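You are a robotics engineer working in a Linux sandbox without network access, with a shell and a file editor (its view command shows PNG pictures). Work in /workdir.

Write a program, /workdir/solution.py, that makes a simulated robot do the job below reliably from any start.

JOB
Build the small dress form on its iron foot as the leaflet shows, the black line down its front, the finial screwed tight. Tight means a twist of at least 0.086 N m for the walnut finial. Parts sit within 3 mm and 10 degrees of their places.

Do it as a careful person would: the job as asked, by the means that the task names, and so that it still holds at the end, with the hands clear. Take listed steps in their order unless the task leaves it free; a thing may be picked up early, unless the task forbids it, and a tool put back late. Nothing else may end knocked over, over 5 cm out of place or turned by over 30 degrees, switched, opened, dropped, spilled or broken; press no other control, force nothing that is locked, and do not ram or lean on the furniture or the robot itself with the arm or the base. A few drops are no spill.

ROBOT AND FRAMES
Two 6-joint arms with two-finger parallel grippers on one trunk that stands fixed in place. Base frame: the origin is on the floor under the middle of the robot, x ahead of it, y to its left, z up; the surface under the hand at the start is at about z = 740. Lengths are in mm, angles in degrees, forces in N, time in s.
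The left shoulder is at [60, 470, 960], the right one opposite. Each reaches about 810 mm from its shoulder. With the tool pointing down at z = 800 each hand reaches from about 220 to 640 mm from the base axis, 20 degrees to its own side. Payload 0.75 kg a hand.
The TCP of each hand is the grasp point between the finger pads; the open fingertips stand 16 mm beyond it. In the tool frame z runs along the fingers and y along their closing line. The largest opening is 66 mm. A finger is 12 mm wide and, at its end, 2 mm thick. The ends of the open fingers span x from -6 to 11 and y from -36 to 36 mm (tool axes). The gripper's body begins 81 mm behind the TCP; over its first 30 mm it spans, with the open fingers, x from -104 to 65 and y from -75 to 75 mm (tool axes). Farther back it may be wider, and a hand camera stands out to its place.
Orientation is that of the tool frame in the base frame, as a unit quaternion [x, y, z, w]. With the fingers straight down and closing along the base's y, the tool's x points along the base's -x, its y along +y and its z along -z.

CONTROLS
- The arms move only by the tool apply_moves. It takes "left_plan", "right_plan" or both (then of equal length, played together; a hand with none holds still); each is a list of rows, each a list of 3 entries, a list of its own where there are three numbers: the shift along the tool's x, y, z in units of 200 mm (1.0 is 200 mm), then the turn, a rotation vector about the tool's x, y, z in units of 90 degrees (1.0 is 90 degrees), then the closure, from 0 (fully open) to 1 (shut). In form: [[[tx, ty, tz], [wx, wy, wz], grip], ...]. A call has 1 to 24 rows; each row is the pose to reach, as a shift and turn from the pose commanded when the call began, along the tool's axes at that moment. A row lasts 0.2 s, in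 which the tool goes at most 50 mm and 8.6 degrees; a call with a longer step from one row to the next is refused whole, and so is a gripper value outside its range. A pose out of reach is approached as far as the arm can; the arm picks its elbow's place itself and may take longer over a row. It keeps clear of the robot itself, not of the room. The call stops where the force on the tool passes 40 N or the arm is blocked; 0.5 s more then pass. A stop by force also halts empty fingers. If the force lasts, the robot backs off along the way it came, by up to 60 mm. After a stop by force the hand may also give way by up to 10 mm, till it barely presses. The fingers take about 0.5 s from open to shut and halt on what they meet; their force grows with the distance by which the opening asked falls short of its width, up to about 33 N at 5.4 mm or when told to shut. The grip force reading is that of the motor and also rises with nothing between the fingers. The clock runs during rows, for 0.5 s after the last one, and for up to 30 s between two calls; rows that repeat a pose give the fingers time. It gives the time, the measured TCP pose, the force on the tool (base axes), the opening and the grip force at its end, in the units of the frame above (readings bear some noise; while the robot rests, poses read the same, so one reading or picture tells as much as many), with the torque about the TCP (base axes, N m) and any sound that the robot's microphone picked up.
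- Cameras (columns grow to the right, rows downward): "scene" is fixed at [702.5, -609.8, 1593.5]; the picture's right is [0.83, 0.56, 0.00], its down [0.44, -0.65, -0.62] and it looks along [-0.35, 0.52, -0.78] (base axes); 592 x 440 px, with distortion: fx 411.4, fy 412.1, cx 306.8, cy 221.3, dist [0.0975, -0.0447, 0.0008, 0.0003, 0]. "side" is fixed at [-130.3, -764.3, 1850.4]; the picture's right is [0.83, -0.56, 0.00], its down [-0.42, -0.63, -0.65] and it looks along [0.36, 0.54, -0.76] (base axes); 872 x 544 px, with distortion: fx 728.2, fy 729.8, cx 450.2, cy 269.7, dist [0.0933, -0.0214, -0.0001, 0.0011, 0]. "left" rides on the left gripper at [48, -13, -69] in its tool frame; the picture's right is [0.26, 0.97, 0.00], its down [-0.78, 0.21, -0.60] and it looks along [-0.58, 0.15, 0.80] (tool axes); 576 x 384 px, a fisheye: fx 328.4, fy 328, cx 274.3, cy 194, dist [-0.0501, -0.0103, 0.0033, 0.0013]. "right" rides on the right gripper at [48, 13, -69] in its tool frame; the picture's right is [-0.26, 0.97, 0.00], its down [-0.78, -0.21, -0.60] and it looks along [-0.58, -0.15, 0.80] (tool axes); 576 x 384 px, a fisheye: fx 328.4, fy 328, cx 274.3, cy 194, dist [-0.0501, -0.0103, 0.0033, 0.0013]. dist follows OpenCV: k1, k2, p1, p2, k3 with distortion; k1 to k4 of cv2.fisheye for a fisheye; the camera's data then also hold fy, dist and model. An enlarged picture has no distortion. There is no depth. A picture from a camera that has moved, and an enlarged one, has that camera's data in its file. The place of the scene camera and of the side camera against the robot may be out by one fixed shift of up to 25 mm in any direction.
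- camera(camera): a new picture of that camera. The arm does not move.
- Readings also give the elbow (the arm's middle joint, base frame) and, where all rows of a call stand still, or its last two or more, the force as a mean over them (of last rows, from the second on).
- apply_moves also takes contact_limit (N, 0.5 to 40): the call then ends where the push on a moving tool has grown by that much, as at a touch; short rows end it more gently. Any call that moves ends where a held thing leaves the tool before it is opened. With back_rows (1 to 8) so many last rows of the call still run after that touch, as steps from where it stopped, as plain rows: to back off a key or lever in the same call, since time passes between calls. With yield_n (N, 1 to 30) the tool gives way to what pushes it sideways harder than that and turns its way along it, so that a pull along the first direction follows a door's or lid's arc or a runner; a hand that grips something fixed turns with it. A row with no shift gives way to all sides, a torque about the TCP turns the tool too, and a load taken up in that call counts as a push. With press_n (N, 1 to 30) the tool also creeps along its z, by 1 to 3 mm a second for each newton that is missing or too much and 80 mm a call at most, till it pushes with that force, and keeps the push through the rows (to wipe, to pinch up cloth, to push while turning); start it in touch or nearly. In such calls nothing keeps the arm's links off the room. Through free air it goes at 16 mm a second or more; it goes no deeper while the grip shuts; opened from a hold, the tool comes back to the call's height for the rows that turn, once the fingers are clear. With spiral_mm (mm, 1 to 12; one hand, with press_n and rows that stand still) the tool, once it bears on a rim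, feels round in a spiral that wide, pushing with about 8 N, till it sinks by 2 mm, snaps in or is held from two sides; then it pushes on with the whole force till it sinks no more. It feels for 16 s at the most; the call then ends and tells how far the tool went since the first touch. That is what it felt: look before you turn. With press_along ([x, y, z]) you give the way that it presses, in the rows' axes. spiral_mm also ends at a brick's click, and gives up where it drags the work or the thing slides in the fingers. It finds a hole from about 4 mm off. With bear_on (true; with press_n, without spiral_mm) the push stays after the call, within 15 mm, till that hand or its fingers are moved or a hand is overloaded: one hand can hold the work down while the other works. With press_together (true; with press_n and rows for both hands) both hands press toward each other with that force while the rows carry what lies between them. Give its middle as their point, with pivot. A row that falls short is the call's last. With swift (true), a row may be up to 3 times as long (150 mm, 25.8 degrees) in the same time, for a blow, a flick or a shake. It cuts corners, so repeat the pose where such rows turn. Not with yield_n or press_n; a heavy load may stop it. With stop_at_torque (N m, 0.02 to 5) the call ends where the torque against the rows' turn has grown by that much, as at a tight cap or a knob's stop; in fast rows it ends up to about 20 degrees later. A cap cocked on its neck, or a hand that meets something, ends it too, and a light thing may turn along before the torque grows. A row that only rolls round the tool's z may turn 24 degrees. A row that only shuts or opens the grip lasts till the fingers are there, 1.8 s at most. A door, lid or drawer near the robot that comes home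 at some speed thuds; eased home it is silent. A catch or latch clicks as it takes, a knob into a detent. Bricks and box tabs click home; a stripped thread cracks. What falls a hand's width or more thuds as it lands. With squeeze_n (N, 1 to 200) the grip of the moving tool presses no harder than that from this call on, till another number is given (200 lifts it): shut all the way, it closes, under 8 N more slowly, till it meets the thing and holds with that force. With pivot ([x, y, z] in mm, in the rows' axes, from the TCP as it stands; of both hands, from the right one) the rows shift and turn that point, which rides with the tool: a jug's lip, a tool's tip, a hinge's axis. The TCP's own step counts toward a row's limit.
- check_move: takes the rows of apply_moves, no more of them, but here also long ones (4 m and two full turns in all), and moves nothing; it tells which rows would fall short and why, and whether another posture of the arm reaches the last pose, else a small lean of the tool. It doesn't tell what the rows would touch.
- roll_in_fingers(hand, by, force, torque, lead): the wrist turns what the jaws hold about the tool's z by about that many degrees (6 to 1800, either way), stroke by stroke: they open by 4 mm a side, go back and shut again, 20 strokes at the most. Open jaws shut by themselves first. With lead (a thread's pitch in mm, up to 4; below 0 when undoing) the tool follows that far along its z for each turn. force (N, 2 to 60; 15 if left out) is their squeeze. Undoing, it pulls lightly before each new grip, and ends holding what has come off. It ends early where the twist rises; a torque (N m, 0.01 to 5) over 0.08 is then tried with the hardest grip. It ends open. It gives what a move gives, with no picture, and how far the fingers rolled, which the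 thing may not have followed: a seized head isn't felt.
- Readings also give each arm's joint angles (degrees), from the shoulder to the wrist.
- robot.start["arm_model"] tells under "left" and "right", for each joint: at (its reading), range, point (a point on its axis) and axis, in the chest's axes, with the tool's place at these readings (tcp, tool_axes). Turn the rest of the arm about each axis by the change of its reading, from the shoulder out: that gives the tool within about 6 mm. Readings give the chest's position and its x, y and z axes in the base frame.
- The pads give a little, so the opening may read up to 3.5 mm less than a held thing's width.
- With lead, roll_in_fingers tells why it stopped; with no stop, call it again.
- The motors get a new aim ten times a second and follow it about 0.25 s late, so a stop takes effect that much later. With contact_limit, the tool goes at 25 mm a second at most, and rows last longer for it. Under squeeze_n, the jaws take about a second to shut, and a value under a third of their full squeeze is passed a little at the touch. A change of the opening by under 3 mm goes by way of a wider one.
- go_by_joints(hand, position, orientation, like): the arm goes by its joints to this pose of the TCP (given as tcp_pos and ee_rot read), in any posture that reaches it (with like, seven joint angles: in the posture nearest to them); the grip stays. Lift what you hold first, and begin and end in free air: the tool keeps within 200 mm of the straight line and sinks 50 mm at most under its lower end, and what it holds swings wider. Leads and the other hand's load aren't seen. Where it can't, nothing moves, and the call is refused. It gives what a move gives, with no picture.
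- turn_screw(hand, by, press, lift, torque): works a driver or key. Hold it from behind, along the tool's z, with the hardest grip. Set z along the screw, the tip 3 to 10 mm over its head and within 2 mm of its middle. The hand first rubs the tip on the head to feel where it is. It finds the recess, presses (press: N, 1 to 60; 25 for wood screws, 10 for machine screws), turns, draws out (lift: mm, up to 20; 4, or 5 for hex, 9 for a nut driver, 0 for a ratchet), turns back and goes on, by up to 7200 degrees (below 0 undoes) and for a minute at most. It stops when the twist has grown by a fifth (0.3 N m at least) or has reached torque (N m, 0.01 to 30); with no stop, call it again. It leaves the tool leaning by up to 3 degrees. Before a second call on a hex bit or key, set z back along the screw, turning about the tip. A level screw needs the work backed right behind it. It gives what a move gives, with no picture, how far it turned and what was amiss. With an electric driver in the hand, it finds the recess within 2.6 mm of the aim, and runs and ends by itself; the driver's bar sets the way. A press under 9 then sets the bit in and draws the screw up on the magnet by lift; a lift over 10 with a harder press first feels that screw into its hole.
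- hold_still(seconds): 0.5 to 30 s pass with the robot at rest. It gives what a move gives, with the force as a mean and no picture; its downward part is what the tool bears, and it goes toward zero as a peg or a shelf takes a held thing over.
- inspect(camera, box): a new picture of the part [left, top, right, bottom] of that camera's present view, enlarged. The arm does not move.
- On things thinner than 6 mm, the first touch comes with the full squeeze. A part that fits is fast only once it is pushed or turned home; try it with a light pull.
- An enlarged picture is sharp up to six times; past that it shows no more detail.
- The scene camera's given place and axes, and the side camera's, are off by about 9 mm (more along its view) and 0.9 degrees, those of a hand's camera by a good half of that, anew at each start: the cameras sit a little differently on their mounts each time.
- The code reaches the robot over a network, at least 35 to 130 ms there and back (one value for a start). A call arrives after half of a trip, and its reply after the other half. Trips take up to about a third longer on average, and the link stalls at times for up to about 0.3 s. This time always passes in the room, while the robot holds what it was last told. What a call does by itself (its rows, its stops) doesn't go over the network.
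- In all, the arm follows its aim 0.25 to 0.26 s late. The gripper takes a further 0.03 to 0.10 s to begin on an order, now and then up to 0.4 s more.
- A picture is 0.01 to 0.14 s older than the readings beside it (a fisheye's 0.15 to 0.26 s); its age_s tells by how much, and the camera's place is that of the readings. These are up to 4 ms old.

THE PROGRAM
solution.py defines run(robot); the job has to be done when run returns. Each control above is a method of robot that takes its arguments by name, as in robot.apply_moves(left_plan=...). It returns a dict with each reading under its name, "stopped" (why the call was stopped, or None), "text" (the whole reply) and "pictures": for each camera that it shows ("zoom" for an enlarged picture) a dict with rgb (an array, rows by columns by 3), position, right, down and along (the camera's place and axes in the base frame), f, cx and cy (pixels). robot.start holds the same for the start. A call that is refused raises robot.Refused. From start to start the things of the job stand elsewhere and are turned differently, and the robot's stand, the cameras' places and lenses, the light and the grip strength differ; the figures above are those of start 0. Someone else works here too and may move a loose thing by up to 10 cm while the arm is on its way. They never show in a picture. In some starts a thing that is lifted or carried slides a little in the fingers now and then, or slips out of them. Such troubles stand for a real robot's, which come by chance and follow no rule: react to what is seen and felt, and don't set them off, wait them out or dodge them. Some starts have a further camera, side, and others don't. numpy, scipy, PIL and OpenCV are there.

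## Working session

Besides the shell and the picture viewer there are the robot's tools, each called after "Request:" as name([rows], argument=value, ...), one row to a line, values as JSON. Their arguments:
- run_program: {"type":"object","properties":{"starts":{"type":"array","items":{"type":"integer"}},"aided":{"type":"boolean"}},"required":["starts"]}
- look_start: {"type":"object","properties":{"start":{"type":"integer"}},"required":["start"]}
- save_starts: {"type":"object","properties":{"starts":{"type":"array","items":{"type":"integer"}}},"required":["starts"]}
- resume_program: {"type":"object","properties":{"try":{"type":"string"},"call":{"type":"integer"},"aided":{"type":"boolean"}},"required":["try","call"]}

Start 0 reads:
time: 0.0
left_tcp_pos: [340.8, 91.9, 1021.4]
left_ee_rot: [0.003, 1.0, 0.009, -0.007]
left_wrist_force: [0.0, 0.4, 0.0]
left_wrist_torque: [0.02, -0.01, 0.01]
left_width: 66.0
left_grip_force: 0.1
left_joint angles: [53.4, 23.8, 0.0, 64.1, 0.1, 93.4, 53.0]
left_elbow: [164.8, 329.1, 1210.0]
right_tcp_pos: [352.4, -294.5, 987.2]
right_ee_rot: [-0.001, 1.0, -0.005, -0.008]
right_wrist_force: [0.1, 0.0, 0.5]
right_wrist_torque: [0.0, 0.04, -0.03]
right_width: 66.0
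right_grip_force: 0.0
right_joint angles: [31.0, -1.1, 0.0, 105.4, 0.0, 76.8, 30.8]
right_elbow: [106.0, -442.1, 1260.9]
chest position: [0.1, 0.1, 960.0]
chest axes: [[1.0, 0.0, 0.0], [0.0, 1.0, 0.0], [0.0, 0.0, 1.0]]
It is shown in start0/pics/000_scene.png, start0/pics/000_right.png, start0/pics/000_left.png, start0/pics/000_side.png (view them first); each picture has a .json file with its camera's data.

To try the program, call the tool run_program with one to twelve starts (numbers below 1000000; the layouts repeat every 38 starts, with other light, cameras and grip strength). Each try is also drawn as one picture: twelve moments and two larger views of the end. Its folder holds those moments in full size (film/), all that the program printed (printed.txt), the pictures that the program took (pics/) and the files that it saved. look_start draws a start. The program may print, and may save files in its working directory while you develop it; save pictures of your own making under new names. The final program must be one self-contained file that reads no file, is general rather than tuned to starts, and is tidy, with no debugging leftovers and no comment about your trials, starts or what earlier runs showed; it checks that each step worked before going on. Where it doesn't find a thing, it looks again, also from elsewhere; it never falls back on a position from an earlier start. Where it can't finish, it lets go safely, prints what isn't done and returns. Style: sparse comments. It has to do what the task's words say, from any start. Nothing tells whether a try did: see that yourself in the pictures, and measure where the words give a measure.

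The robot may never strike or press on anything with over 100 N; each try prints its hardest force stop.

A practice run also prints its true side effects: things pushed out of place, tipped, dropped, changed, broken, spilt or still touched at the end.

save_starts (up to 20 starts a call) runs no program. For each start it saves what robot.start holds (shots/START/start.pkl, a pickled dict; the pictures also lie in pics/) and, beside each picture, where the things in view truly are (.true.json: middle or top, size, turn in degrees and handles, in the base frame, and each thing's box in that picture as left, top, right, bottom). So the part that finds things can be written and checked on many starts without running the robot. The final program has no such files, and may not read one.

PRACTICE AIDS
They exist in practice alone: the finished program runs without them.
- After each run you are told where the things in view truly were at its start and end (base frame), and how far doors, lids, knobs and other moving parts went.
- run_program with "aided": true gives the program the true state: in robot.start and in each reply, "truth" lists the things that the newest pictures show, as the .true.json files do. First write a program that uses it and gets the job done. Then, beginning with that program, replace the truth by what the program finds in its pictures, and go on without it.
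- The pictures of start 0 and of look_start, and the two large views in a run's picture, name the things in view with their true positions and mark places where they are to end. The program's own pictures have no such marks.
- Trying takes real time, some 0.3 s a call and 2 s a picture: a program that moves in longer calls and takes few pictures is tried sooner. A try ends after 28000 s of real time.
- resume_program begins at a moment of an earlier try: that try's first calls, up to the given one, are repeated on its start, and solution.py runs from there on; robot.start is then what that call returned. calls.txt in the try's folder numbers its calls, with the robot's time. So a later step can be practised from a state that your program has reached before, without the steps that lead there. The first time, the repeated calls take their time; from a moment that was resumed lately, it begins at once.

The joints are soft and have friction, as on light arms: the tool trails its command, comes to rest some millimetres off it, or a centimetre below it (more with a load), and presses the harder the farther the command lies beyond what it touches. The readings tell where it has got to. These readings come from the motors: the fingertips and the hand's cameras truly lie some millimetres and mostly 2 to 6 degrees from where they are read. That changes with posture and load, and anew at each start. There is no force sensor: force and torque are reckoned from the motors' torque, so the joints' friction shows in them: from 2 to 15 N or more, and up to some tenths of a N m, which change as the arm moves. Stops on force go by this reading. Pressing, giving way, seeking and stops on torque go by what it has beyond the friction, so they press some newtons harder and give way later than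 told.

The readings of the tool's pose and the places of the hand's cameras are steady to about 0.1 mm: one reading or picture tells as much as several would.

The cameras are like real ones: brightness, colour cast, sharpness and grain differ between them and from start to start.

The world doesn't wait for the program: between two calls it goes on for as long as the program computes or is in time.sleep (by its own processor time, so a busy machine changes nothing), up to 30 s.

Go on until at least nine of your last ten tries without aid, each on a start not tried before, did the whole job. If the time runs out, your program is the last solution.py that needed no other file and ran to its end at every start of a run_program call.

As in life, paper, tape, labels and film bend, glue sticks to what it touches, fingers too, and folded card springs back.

```bash
cd /workdir && ls -laR . | head -50 && cat start0/pics/*.json; nproc; free -g; python3 -c "import sys; print(sys.version)"; pip list 2>/dev/null
```

```text
.:
total 16
drwxr-xr-x  4 agent agent 4096 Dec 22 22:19 .
drwxr-xr-x 22 root  root  4096 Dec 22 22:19 ..
drwxr-xr-x  2 agent agent 4096 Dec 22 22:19 pics
drwxr-xr-x  3 agent agent 4096 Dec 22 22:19 start0

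./pics:
total 8
drwxr-xr-x 2 agent agent 4096 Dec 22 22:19 .
drwxr-xr-x 4 agent agent 4096 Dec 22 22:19 ..

./start0:
total 12
drwxr-xr-x 3 agent agent 4096 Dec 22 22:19 .
drwxr-xr-x 4 agent agent 4096 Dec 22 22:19 ..
drwxr-xr-x 2 agent agent 4096 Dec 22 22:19 pics

./start0/pics:
total 1816
drwxr-xr-x 2 agent agent   4096 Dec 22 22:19 .
drwxr-xr-x 3 agent agent   4096 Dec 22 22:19 ..
-rw-r--r-- 1 agent agent    272 Jan  1  1970 000_left.json
-rw-r--r-- 1 agent agent 316776 Jan  1  1970 000_left.png
-rw-r--r-- 1 agent agent    276 Jan  1  1970 000_right.json
-rw-r--r-- 1 agent agent 356496 Jan  1  1970 000_right.png
-rw-r--r-- 1 agent agent    272 Jan  1  1970 000_scene.json
-rw-r--r-- 1 agent agent 377133 Jan  1  1970 000_scene.png
-rw-r--r-- 1 agent agent    277 Jan  1  1970 000_side.json
-rw-r--r-- 1 agent agent 771194 Jan  1  1970 000_side.png
{"position": [294.4, 78.5, 1091.1], "right": [-0.2482, 0.9685, 0.0203], "down": [0.7854, 0.1889, 0.5895], "along": [0.5671, 0.1622, -0.8075], "f": 328.4, "cx": 274.3, "cy": 194.0, "fy": 328.0, "dist": [-0.0501, -0.0103, 0.0033, 0.0013], "model": "fisheye", "age_s": 0.161}{"position": [304.3, -281.3, 1057.5], "right": [0.2551, 0.9668, -0.0131], "down": [0.7851, -0.1991, 0.5865], "along": [0.5644, -0.1599, -0.8099], "f": 328.4, "cx": 274.3, "cy": 194.0, "fy": 328.0, "dist": [-0.0501, -0.0103, 0.0033, 0.0013], "model": "fisheye", "age_s": 0.205}{"position": [702.5, -609.8, 1593.5], "right": [0.8286, 0.5598, 0.0], "down": [0.4383, -0.6488, -0.622], "along": [-0.3482, 0.5154, -0.783], "f": 411.4, "cx": 306.8, "cy": 221.3, "fy": 412.1, "dist": [0.0975, -0.0447, 0.0008, 0.0003, 0], "model": "radial", "age_s": 0.122}{"position": [-130.3, -764.3, 1850.4], "right": [0.8314, -0.5557, 0.0], "down": [-0.4204, -0.6289, -0.6541], "along": [0.3635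, 0.5438, -0.7564], "f": 728.2, "cx": 450.2, "cy": 269.7, "fy": 729.8, "dist": [0.0933, -0.0214, -0.0001, 0.0011, 0], "model": "radial", "age_s": 0.094}2
               total        used        free      shared  buff/cache   available
Mem:               3           0           3           0           0           3
Swap:              0           0           0
3.13.15 (main, Aug  5 2026, 12:25:43) [GCC 15.3.0]
```

View /workdir/start0/pics/000_scene.png

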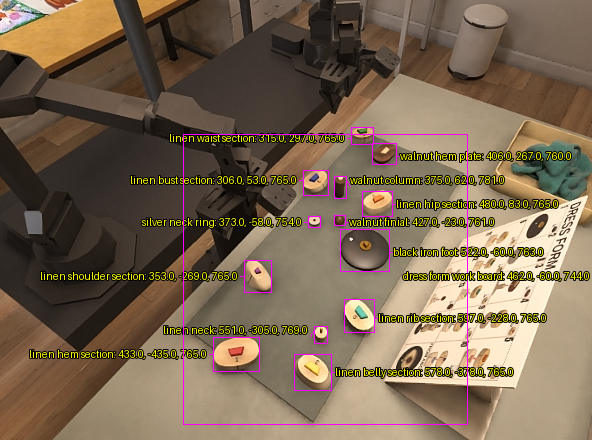

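View /workdir/start0/pics/000_side.png

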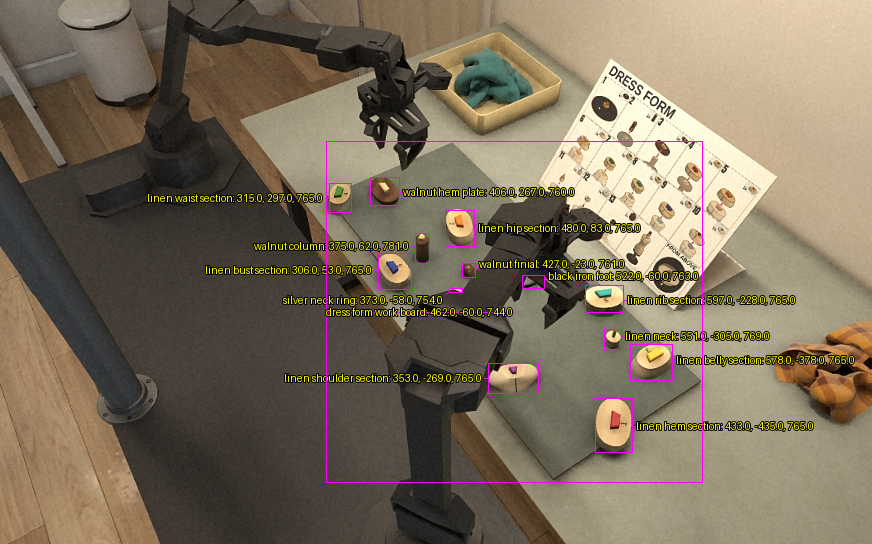

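View /workdir/start0/pics/000_left.png

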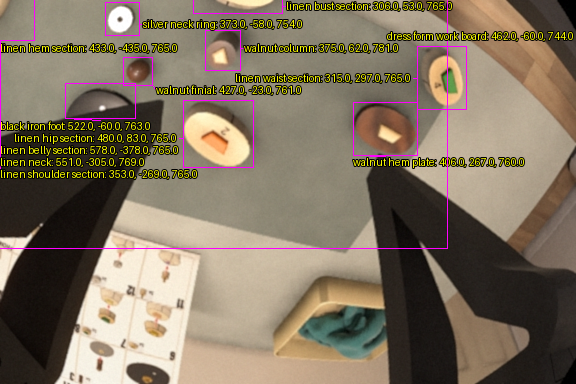

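View /workdir/start0/pics/000_right.png

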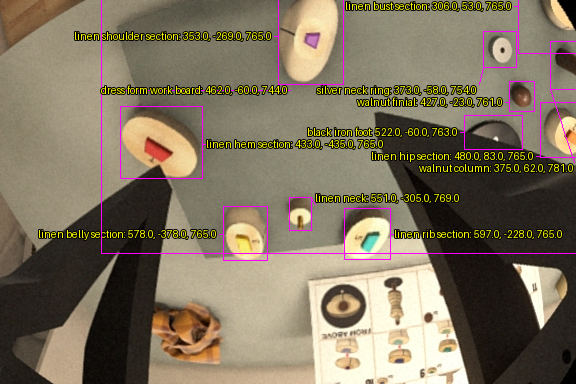

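Request:
save_starts(starts=[0,1,2,3,4,5,6,7,8,9,10,11,12,13,14,15,16,17,18,19])

```text
shots/0: start.pkl, pics/000_scene.true.json, pics/000_right.true.json, pics/000_left.true.json, pics/000_side.true.json
shots/1: start.pkl, pics/000_scene.true.json, pics/000_right.true.json, pics/000_left.true.json, pics/000_side.true.json
shots/2: start.pkl, pics/000_scene.true.json, pics/000_right.true.json, pics/000_left.true.json, pics/000_side.true.json
shots/3: start.pkl, pics/000_scene.true.json, pics/000_right.true.json, pics/000_left.true.json, pics/000_side.true.json
shots/4: start.pkl, pics/000_scene.true.json, pics/000_right.true.json, pics/000_left.true.json, pics/000_side.true.json
shots/5: start.pkl, pics/000_scene.true.json, pics/000_right.true.json, pics/000_left.true.json, pics/000_side.true.json
shots/6: start.pkl, pics/000_scene.true.json, pics/000_right.true.json, pics/000_left.true.json, pics/000_side.true.json
shots/7: start.pkl, pics/000_scene.true.json, pics/000_right.true.json, pics/000_left.true.json, pics/000_side.true.json
shots/8: start.pkl, pics/000_scene.true.json, pics/000_right.true.json, pics/000_left.true.json, pics/000_side.true.json
shots/9: start.pkl, pics/000_scene.true.json, pics/000_right.true.json, pics/000_left.true.json, pics/000_side.true.json
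shots/10: start.pkl, pics/000_scene.true.json, pics/000_right.true.json, pics/000_left.true.json, pics/000_side.true.json
shots/11: start.pkl, pics/000_scene.true.json, pics/000_right.true.json, pics/000_left.true.json, pics/000_side.true.json
shots/12: start.pkl, pics/000_scene.true.json, pics/000_right.true.json, pics/000_left.true.json, pics/000_side.true.json
shots/13: start.pkl, pics/000_scene.true.json, pics/000_right.true.json, pics/000_left.true.json, pics/000_side.true.json
shots/14: start.pkl, pics/000_scene.true.json, pics/000_right.true.json, pics/000_left.true.json, pics/000_side.true.json
shots/15: start.pkl, pics/000_scene.true.json, pics/000_right.true.json, pics/000_left.true.json, pics/000_side.true.json
shots/16: start.pkl, pics/000_scene.true.json, pics/000_right.true.json, pics/000_left.true.json, pics/000_side.true.json
shots/17: start.pkl, pics/000_scene.true.json, pics/000_right.true.json, pics/000_left.true.json, pics/000_side.true.json
shots/18: start.pkl, pics/000_scene.true.json, pics/000_right.true.json, pics/000_left.true.json, pics/000_side.true.json
shots/19: start.pkl, pics/000_scene.true.json, pics/000_right.true.json, pics/000_left.true.json, pics/000_side.true.json
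```

```bash
cd /workdir && cat > solution.py <<'EOF'
import numpy as np
from PIL import Image
def run(robot):
    s=robot.start
    print({k:v for k,v in s.items() if k!='pictures'})
    for i,(cam,box) in enumerate([('side',[530,50,790,320]),('side',[570,60,690,160]),('side',[650,120,770,220]),('side',[540,110,660,210]),('side',[610,170,730,270]),('side',[610,220,730,320]),('scene',[380,180,592,400]),('scene',[320,210,410,280])]):
        r=robot.inspect(camera=cam,box=box)
        print(r['text'], {k:(v if k!='rgb' else v.shape) for k,v in r['pictures']['zoom'].items()})
EOF
```

```text
(no output)
```

Request:
run_program(starts=[0], aided=true)

```text
start 0: the program ran to its end; ended at 0 s after 8 calls; force stops 0; side effects: none; picture: runs/002_start0/film.png
truly, at the start (base frame, mm): black iron foot middle [522.0, -60.0, 763.0], turned -90.0 degrees; walnut column middle [375.0, 62.0, 781.0], turned 30.0 degrees; walnut hem plate middle [406.0, 267.0, 760.0], turned 85.0 degrees; linen hem section middle [433.0, -435.0, 765.0], turned 43.0 degrees; linen hip section middle [480.0, 83.0, 765.0], turned -113.0 degrees; linen belly section middle [578.0, -378.0, 765.0], turned 178.0 degrees; linen waist section middle [315.0, 297.0, 765.0], turned 48.0 degrees; linen rib section middle [597.0, -228.0, 765.0], turned -24.0 degrees; linen bust section middle [306.0, 53.0, 765.0], turned 85.0 degrees; linen shoulder section middle [353.0, -269.0, 765.0], turned -22.0 degrees; linen neck middle [551.0, -305.0, 769.0], turned 177.0 degrees; silver neck ring middle [373.0, -58.0, 754.0], turned -175.0 degrees; walnut finial middle [427.0, -23.0, 761.0], turned 56.0 degrees; dress form work board middle [462.0, -60.0, 744.0], turned -90.0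 degrees
truly, at the end (base frame, mm): black iron foot middle [522.0, -60.0, 763.0], turned -90.0 degrees; walnut column middle [375.0, 62.0, 781.0], turned 30.0 degrees; walnut hem plate middle [406.0, 267.0, 760.0], turned 85.0 degrees; linen hem section middle [433.0, -435.0, 765.0], turned 43.0 degrees; linen hip section middle [480.0, 83.0, 765.0], turned -113.0 degrees; linen belly section middle [578.0, -378.0, 765.0], turned 178.0 degrees; linen waist section middle [315.0, 297.0, 765.0], turned 48.0 degrees; linen rib section middle [597.0, -228.0, 765.0], turned -24.0 degrees; linen bust section middle [306.0, 53.0, 765.0], turned 85.0 degrees; linen shoulder section middle [353.0, -269.0, 765.0], turned -22.0 degrees; linen neck middle [551.0, -305.0, 769.0], turned 177.0 degrees; silver neck ring middle [373.0, -58.0, 754.0], turned -175.0 degrees; walnut finial middle [427.0, -23.0, 761.0], turned 56.0 degrees; dress form work board middle [462.0, -60.0, 744.0], turned -90.0 degrees
9999, -0.002, 0.0149], [-0.0022, 1.0, -0.0097], [-0.0149, -0.0097, -0.9998]]}}}
2.04 times; it has an f, cx and cy of its own {'position': array([-130.3, -764.3, 1850.4]), 'right': array([ 0.8314, -0.5557,  0.    ]), 'down': array([-0.4204, -0.6289, -0.6541]), 'along': array([ 0.3635,  0.5438, -0.7564]), 'f': 1485.2, 'cx': 15.9, 'cy': 442.7, 'age_s': 0.108, 'rgb': (545, 872, 3)}
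5.51 times; it has an f, cx and cy of its own {'position': array([-130.3, -764.3, 1850.4]), 'right': array([ 0.8314, -0.5557,  0.    ]), 'down': array([-0.4204, -0.6289, -0.6541]), 'along': array([ 0.3635,  0.5438, -0.7564]), 'f': 4009.2, 'cx': -542.3, 'cy': 1140.3, 'age_s': 0.124, 'rgb': (545, 872, 3)}
5.51 times; it has an f, cx and cy of its own {'position': array([-130.3, -764.3, 1850.4]), 'right': array([ 0.8314, -0.5557,  0.    ]), 'down': array([-0.4204, -0.6289, -0.6541]), 'along': array([ 0.3635,  0.5438, -0.7564]), 'f': 4009.2, 'cx': -972.1, 'cy': 813.2, 'age_s': 0.094, 'rgb': (545, 872, 3)}
5.48 times; it has an f, cx and cy of its own {'position': array([-130.3, -764.3, 1850.4]), 'right': array([ 0.8314, -0.5557,  0.    ]), 'down': array([-0.4204, -0.6289, -0.6541]), 'along': array([ 0.3635,  0.5438, -0.7564]), 'f': 3992.8, 'cx': -378.7, 'cy': 868.5, 'age_s': 0.111, 'rgb': (545, 872, 3)}
5.50 times; it has an f, cx and cy of its own {'position': array([-130.3, -764.3, 1850.4]), 'right': array([ 0.8314, -0.5557,  0.    ]), 'down': array([-0.4204, -0.6289, -0.6541]), 'along': array([ 0.3635,  0.5438, -0.7564]), 'f': 4002.7, 'cx': -758.6, 'cy': 543.1, 'age_s': 0.104, 'rgb': (545, 872, 3)}
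5.49 times; it has an f, cx and cy of its own {'position': array([-130.3, -764.3, 1850.4]), 'right': array([ 0.8314, -0.5557,  0.    ]), 'down': array([-0.4204, -0.6289, -0.6541]), 'along': array([ 0.3635,  0.5438, -0.7564]), 'f': 3999.4, 'cx': -758.1, 'cy': 270.6, 'age_s': 0.121, 'rgb': (545, 872, 3)}
2.05 times; it has an f, cx and cy of its own {'position': array([ 702.5, -609.8, 1593.5]), 'right': array([0.8286, 0.5598, 0.    ]), 'down': array([ 0.4383, -0.6488, -0.622 ]), 'along': array([-0.3482,  0.5154, -0.783 ]), 'f': 845.4, 'cx': -17.3, 'cy': 84.4, 'age_s': 0.109, 'rgb': (444, 592, 3)}
6.36 times; it has an f, cx and cy of its own {'position': array([ 702.5, -609.8, 1593.5]), 'right': array([0.8286, 0.5598, 0.    ]), 'down': array([ 0.4383, -0.6488, -0.622 ]), 'along': array([-0.3482,  0.5154, -0.783 ]), 'f': 2618.3, 'cx': -72.2, 'cy': 71.7, 'age_s': 0.126, 'rgb': (444, 592, 3)}
```

```bash
cd /workdir && ls -R runs/002_start0 shots/0; cat runs/002_start0/printed.txt | head -c 14000; echo; cat runs/002_start0/calls.txt; cat shots/0/pics/000_scene.true.json
```

```text
runs/002_start0:
calls.txt
film
film.png
pics
printed.txt
solution.py

runs/002_start0/film:
00_0s.png
01_0s.png
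02_0s.png
03_0s.png
04_0s.png
05_0s.png
06_0s.png
07_0s.png
08_0s.png
09_0s.png
10_0s.png
11_0s.png

runs/002_start0/pics:
000_left.json
000_left.png
000_right.json
000_right.png
000_scene.json
000_scene.png
000_side.json
000_side.png
001_zoom.json
001_zoom.png
002_zoom.json
002_zoom.png
003_zoom.json
003_zoom.png
004_zoom.json
004_zoom.png
005_zoom.json
005_zoom.png
006_zoom.json
006_zoom.png
007_zoom.json
007_zoom.png
008_zoom.json
008_zoom.png

shots/0:
pics
start.pkl

shots/0/pics:
000_left.json
000_left.png
000_left.true.json
000_right.json
000_right.png
000_right.true.json
000_scene.json
000_scene.png
000_scene.true.json
000_side.json
000_side.png
000_side.true.json
{'stopped': None, 'text': 'time: 0.0\nleft_tcp_pos: [340.8, 91.9, 1021.4]\nleft_ee_rot: [0.003, 1.0, 0.009, -0.007]\nleft_wrist_force: [0.0, 0.4, 0.0]\nleft_wrist_torque: [0.02, -0.01, 0.01]\nleft_width: 66.0\nleft_grip_force: 0.1\nleft_joint angles: [53.4, 23.8, 0.0, 64.1, 0.1, 93.4, 53.0]\nleft_elbow: [164.8, 329.1, 1210.0]\nright_tcp_pos: [352.4, -294.5, 987.2]\nright_ee_rot: [-0.001, 1.0, -0.005, -0.008]\nright_wrist_force: [0.1, 0.0, 0.5]\nright_wrist_torque: [0.0, 0.04, -0.03]\nright_width: 66.0\nright_grip_force: 0.0\nright_joint angles: [31.0, -1.1, 0.0, 105.4, 0.0, 76.8, 30.8]\nright_elbow: [106.0, -442.1, 1260.9]\nchest position: [0.1, 0.1, 960.0]\nchest axes: [[1.0, 0.0, 0.0], [0.0, 1.0, 0.0], [0.0, 0.0, 1.0]]', 'time': 0.0, 'left_tcp_pos': [340.8, 91.9, 1021.4], 'left_ee_rot': [0.003, 1.0, 0.009, -0.007], 'left_wrist_force': [0.0, 0.4, 0.0], 'left_wrist_torque': [0.02, -0.01, 0.01], 'left_width': 66.0, 'left_grip_force': 0.1, 'left_joint angles': [53.4, 23.8, 0.0, 64.1, 0.1, 93.4, 53.0], 'left_elbow': [164.8, 329.1, 1210.0], 'right_tcp_pos': [352.4, -294.5, 987.2], 'right_ee_rot': [-0.001, 1.0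, -0.005, -0.008], 'right_wrist_force': [0.1, 0.0, 0.5], 'right_wrist_torque': [0.0, 0.04, -0.03], 'right_width': 66.0, 'right_grip_force': 0.0, 'right_joint angles': [31.0, -1.1, 0.0, 105.4, 0.0, 76.8, 30.8], 'right_elbow': [106.0, -442.1, 1260.9], 'chest position': [0.1, 0.1, 960.0], 'chest axes': [[1.0, 0.0, 0.0], [0.0, 1.0, 0.0], [0.0, 0.0, 1.0]], 'truth': [{'name': 'black iron foot', 'centre': [522.0, -60.0, 763.0], 'size': [120.0, 120.0, 29.0], 'yaw': -90.0, 'tilt': 0, 'foot_top_z': [749.0, 778.0]}, {'name': 'walnut column', 'centre': [375.0, 62.0, 781.0], 'size': [27.0, 27.0, 64.0], 'yaw': 30.0, 'tilt': 0, 'foot_top_z': [749.0, 813.0]}, {'name': 'walnut hem plate', 'centre': [406.0, 267.0, 760.0], 'size': [84.0, 53.0, 22.0], 'yaw': 85.0, 'tilt': 0, 'foot_top_z': [749.0, 771.0]}, {'name': 'linen hem section', 'centre': [433.0, -435.0, 765.0], 'size': [88.0, 56.0, 33.0], 'yaw': 43.0, 'tilt': 0, 'foot_top_z': [749.0, 782.0]}, {'name': 'linen hip section', 'centre': [480.0, 83.0, 765.0], 'size': [88.0, 56.0, 33.0], 'yaw': -113.0, 'tilt': 0, 'foot_top_z': [749.0, 782.0]}, {'name': 'linen belly section', 'centre': [578.0, -378.0, 765.0], 'size': [80.0, 52.0, 33.0], 'yaw': 178.0, 'tilt': 0, 'foot_top_z': [749.0, 782.0]}, {'name': 'linen waist section', 'centre': [315.0, 297.0, 765.0], 'size': [63.0, 44.0, 33.0], 'yaw': 48.0, 'tilt': 0, 'foot_top_z': [749.0, 782.0]}, {'name': 'linen rib section', 'centre': [597.0, -228.0, 765.0], 'size': [72.0, 52.0, 33.0], 'yaw': -24.0, 'tilt': 0, 'foot_top_z': [749.0, 782.0]}, {'name': 'linen bust section', 'centre': [306.0, 53.0, 765.0], 'size': [79.0, 56.0, 33.0], 'yaw': 85.0, 'tilt': 0, 'foot_top_z': [749.0, 782.0]}, {'name': 'linen shoulder section', 'centre': [353.0, -269.0, 765.0], 'size': [90.0, 50.0, 33.0], 'yaw': -22.0, 'tilt':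 0, 'foot_top_z': [749.0, 782.0]}, {'name': 'linen neck', 'centre': [551.0, -305.0, 769.0], 'size': [27.0, 27.0, 40.0], 'yaw': 177.0, 'tilt': 0, 'foot_top_z': [749.0, 789.0]}, {'name': 'silver neck ring', 'centre': [373.0, -58.0, 754.0], 'size': [29.0, 29.0, 10.0], 'yaw': -175.0, 'tilt': 0, 'foot_top_z': [749.0, 759.0]}, {'name': 'walnut finial', 'centre': [427.0, -23.0, 761.0], 'size': [26.0, 26.0, 25.0], 'yaw': 56.0, 'tilt': 0, 'foot_top_z': [749.0, 774.0]}, {'name': 'dress form work board', 'centre': [462.0, -60.0, 744.0], 'size': [780.0, 330.0, 9.0], 'yaw': -90.0, 'tilt': 0, 'foot_top_z': [740.0, 749.0]}], 'arm_model': {'left': {'at': [53.39, 23.83, 0.0, 64.09, 0.05, 93.35, 52.96], 'range': [[-175.0, 175.0], [-104.0, 70.0], [0.0, 0.0], [2.0, 178.0], [-175.0, 175.0], [-105.0, 126.0], [-175.0, 175.0]], 'point': [[60.0, 470.0, -48.0], [60.0, 470.0, 0.0], [60.0, 470.0, 0.0], [164.8, 329.0, 250.4], [284.0, 168.5, 257.6], [343.6, 88.3, 261.2], [342.1, 90.1, 156.5]], 'axis': [[0.0, 0.0, -1.0], [0.8027, 0.5964, 0.0], [0.0, 0.0, 0.0], [0.8027, 0.5964, 0.0], [-0.596, 0.8022, -0.0363], [0.8027, 0.5964, -0.0009], [0.0139, -0.0173, 0.9998]], 'slides': [False, False, False, False, False, False, False], 'tcp': [340.9, 91.8, 61.5], 'tool_axes': [[-0.9999, 0.0067, 0.0132], [0.0069, 0.9998, 0.0172], [-0.0131, 0.0173, -0.9998]]}, 'right': {'at': [30.97, -1.06, 0.0, 105.36, -0.02, 76.75, 30.81], 'range': [[-175.0, 175.0], [-104.0, 70.0], [0.0, 0.0], [2.0, 178.0], [-175.0, 175.0], [-105.0, 126.0], [-175.0, 175.0]], 'point': [[60.0, -470.0, -48.0], [60.0, -470.0, 0.0], [60.0, -470.0, 0.0], [106.3, -442.2, 301.0], [272.5, -342.5, 251.6], [355.6, -292.6, 226.9], [353.9, -293.6, 122.2]], 'axis': [[0.0, 0.0, 1.0], [-0.5146, 0.8574, 0.0], [0.0, 0.0, 0.0], [-0.5146, 0.8574, 0.0], [0.8308, 0.4987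, -0.2471], [-0.5147, 0.8574, -0.0003], [-0.0157, -0.0097, -0.9998]], 'slides': [False, False, False, False, False, False, False], 'tcp': [352.5, -294.5, 27.2], 'tool_axes': [[-0.9999, -0.002, 0.0149], [-0.0022, 1.0, -0.0097], [-0.0149, -0.0097, -0.9998]]}}}
2.04 times; it has an f, cx and cy of its own {'position': array([-130.3, -764.3, 1850.4]), 'right': array([ 0.8314, -0.5557,  0.    ]), 'down': array([-0.4204, -0.6289, -0.6541]), 'along': array([ 0.3635,  0.5438, -0.7564]), 'f': 1485.2, 'cx': 15.9, 'cy': 442.7, 'age_s': 0.108, 'rgb': (545, 872, 3)}
5.51 times; it has an f, cx and cy of its own {'position': array([-130.3, -764.3, 1850.4]), 'right': array([ 0.8314, -0.5557,  0.    ]), 'down': array([-0.4204, -0.6289, -0.6541]), 'along': array([ 0.3635,  0.5438, -0.7564]), 'f': 4009.2, 'cx': -542.3, 'cy': 1140.3, 'age_s': 0.124, 'rgb': (545, 872, 3)}
5.51 times; it has an f, cx and cy of its own {'position': array([-130.3, -764.3, 1850.4]), 'right': array([ 0.8314, -0.5557,  0.    ]), 'down': array([-0.4204, -0.6289, -0.6541]), 'along': array([ 0.3635,  0.5438, -0.7564]), 'f': 4009.2, 'cx': -972.1, 'cy': 813.2, 'age_s': 0.094, 'rgb': (545, 872, 3)}
5.48 times; it has an f, cx and cy of its own {'position': array([-130.3, -764.3, 1850.4]), 'right': array([ 0.8314, -0.5557,  0.    ]), 'down': array([-0.4204, -0.6289, -0.6541]), 'along': array([ 0.3635,  0.5438, -0.7564]), 'f': 3992.8, 'cx': -378.7, 'cy': 868.5, 'age_s': 0.111, 'rgb': (545, 872, 3)}
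5.50 times; it has an f, cx and cy of its own {'position': array([-130.3, -764.3, 1850.4]), 'right': array([ 0.8314, -0.5557,  0.    ]), 'down': array([-0.4204, -0.6289, -0.6541]), 'along': array([ 0.3635,  0.5438, -0.7564]), 'f': 4002.7, 'cx': -758.6, 'cy': 543.1, 'age_s': 0.104, 'rgb': (545, 872, 3)}
5.49 times; it has an f, cx and cy of its own {'position': array([-130.3, -764.3, 1850.4]), 'right': array([ 0.8314, -0.5557,  0.    ]), 'down': array([-0.4204, -0.6289, -0.6541]), 'along': array([ 0.3635,  0.5438, -0.7564]), 'f': 3999.4, 'cx': -758.1, 'cy': 270.6, 'age_s': 0.121, 'rgb': (545, 872, 3)}
2.05 times; it has an f, cx and cy of its own {'position': array([ 702.5, -609.8, 1593.5]), 'right': array([0.8286, 0.5598, 0.    ]), 'down': array([ 0.4383, -0.6488, -0.622 ]), 'along': array([-0.3482,  0.5154, -0.783 ]), 'f': 845.4, 'cx': -17.3, 'cy': 84.4, 'age_s': 0.109, 'rgb': (444, 592, 3)}
6.36 times; it has an f, cx and cy of its own {'position': array([ 702.5, -609.8, 1593.5]), 'right': array([0.8286, 0.5598, 0.    ]), 'down': array([ 0.4383, -0.6488, -0.622 ]), 'along': array([-0.3482,  0.5154, -0.783 ]), 'f': 2618.3, 'cx': -72.2, 'cy': 71.7, 'age_s': 0.126, 'rgb': (444, 592, 3)}

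1 0.1 s inspect
2 0.1 s inspect
3 0.2 s inspect
4 0.2 s inspect
5 0.3 s inspect
6 0.4 s inspect
7 0.4 s inspect
8 0.5 s inspect
{"time_s": 0.0, "things": [{"name": "black iron foot", "centre": [522.0, -60.0, 763.0], "size": [120.0, 120.0, 29.0], "yaw": -90.0, "tilt": 0, "foot_top_z": [749.0, 778.0], "box": [340, 229, 389, 271]}, {"name": "walnut column", "centre": [375.0, 62.0, 781.0], "size": [27.0, 27.0, 64.0], "yaw": 30.0, "tilt": 0, "foot_top_z": [749.0, 813.0], "box": [334, 176, 346, 198]}, {"name": "walnut hem plate", "centre": [406.0, 267.0, 760.0], "size": [84.0, 53.0, 22.0], "yaw": 85.0, "tilt": 0, "foot_top_z": [749.0, 771.0], "box": [372, 143, 396, 164]}, {"name": "linen hem section", "centre": [433.0, -435.0, 765.0], "size": [88.0, 56.0, 33.0], "yaw": 43.0, "tilt": 0, "foot_top_z": [749.0, 782.0], "box": [213, 337, 259, 371]}, {"name": "linen hip section", "centre": [480.0, 83.0, 765.0], "size": [88.0, 56.0, 33.0], "yaw": -113.0, "tilt": 0, "foot_top_z": [749.0, 782.0], "box": [362, 191, 392, 216]}, {"name": "linen belly section", "centre": [578.0, -378.0, 765.0], "size": [80.0, 52.0, 33.0], "yaw": 178.0, "tilt": 0, "foot_top_z": [749.0, 782.0], "box": [294, 354, 331, 390]}, {"name": "linen waist section", "centre": [315.0, 297.0, 765.0], "size": [63.0, 44.0, 33.0], "yaw": 48.0, "tilt": 0, "foot_top_z": [749.0, 782.0], "box": [351, 127, 373, 144]}, {"name": "linen rib section", "centre": [597.0, -228.0, 765.0], "size": [72.0, 52.0, 33.0], "yaw": -24.0, "tilt": 0, "foot_top_z": [749.0, 782.0], "box": [344, 299, 374, 332]}, {"name": "linen bust section", "centre": [306.0, 53.0, 765.0], "size": [79.0, 56.0, 33.0], "yaw": 85.0, "tilt": 0, "foot_top_z": [749.0, 782.0], "box": [303, 170, 328, 195]}, {"name": "linen shoulder section", "centre": [353.0, -269.0, 765.0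], "size": [90.0, 50.0, 33.0], "yaw": -22.0, "tilt": 0, "foot_top_z": [749.0, 782.0], "box": [244, 260, 271, 292]}, {"name": "linen neck", "centre": [551.0, -305.0, 769.0], "size": [27.0, 27.0, 40.0], "yaw": 177.0, "tilt": 0, "foot_top_z": [749.0, 789.0], "box": [314, 326, 327, 343]}, {"name": "silver neck ring", "centre": [373.0, -58.0, 754.0], "size": [29.0, 29.0, 10.0], "yaw": -175.0, "tilt": 0, "foot_top_z": [749.0, 759.0], "box": [308, 216, 320, 227]}, {"name": "walnut finial", "centre": [427.0, -23.0, 761.0], "size": [26.0, 26.0, 25.0], "yaw": 56.0, "tilt": 0, "foot_top_z": [749.0, 774.0], "box": [334, 215, 345, 225]}, {"name": "dress form work board", "centre": [462.0, -60.0, 744.0], "size": [780.0, 330.0, 9.0], "yaw": -90.0, "tilt": 0, "foot_top_z": [740.0, 749.0], "box": [183, 134, 467, 424]}]}
```

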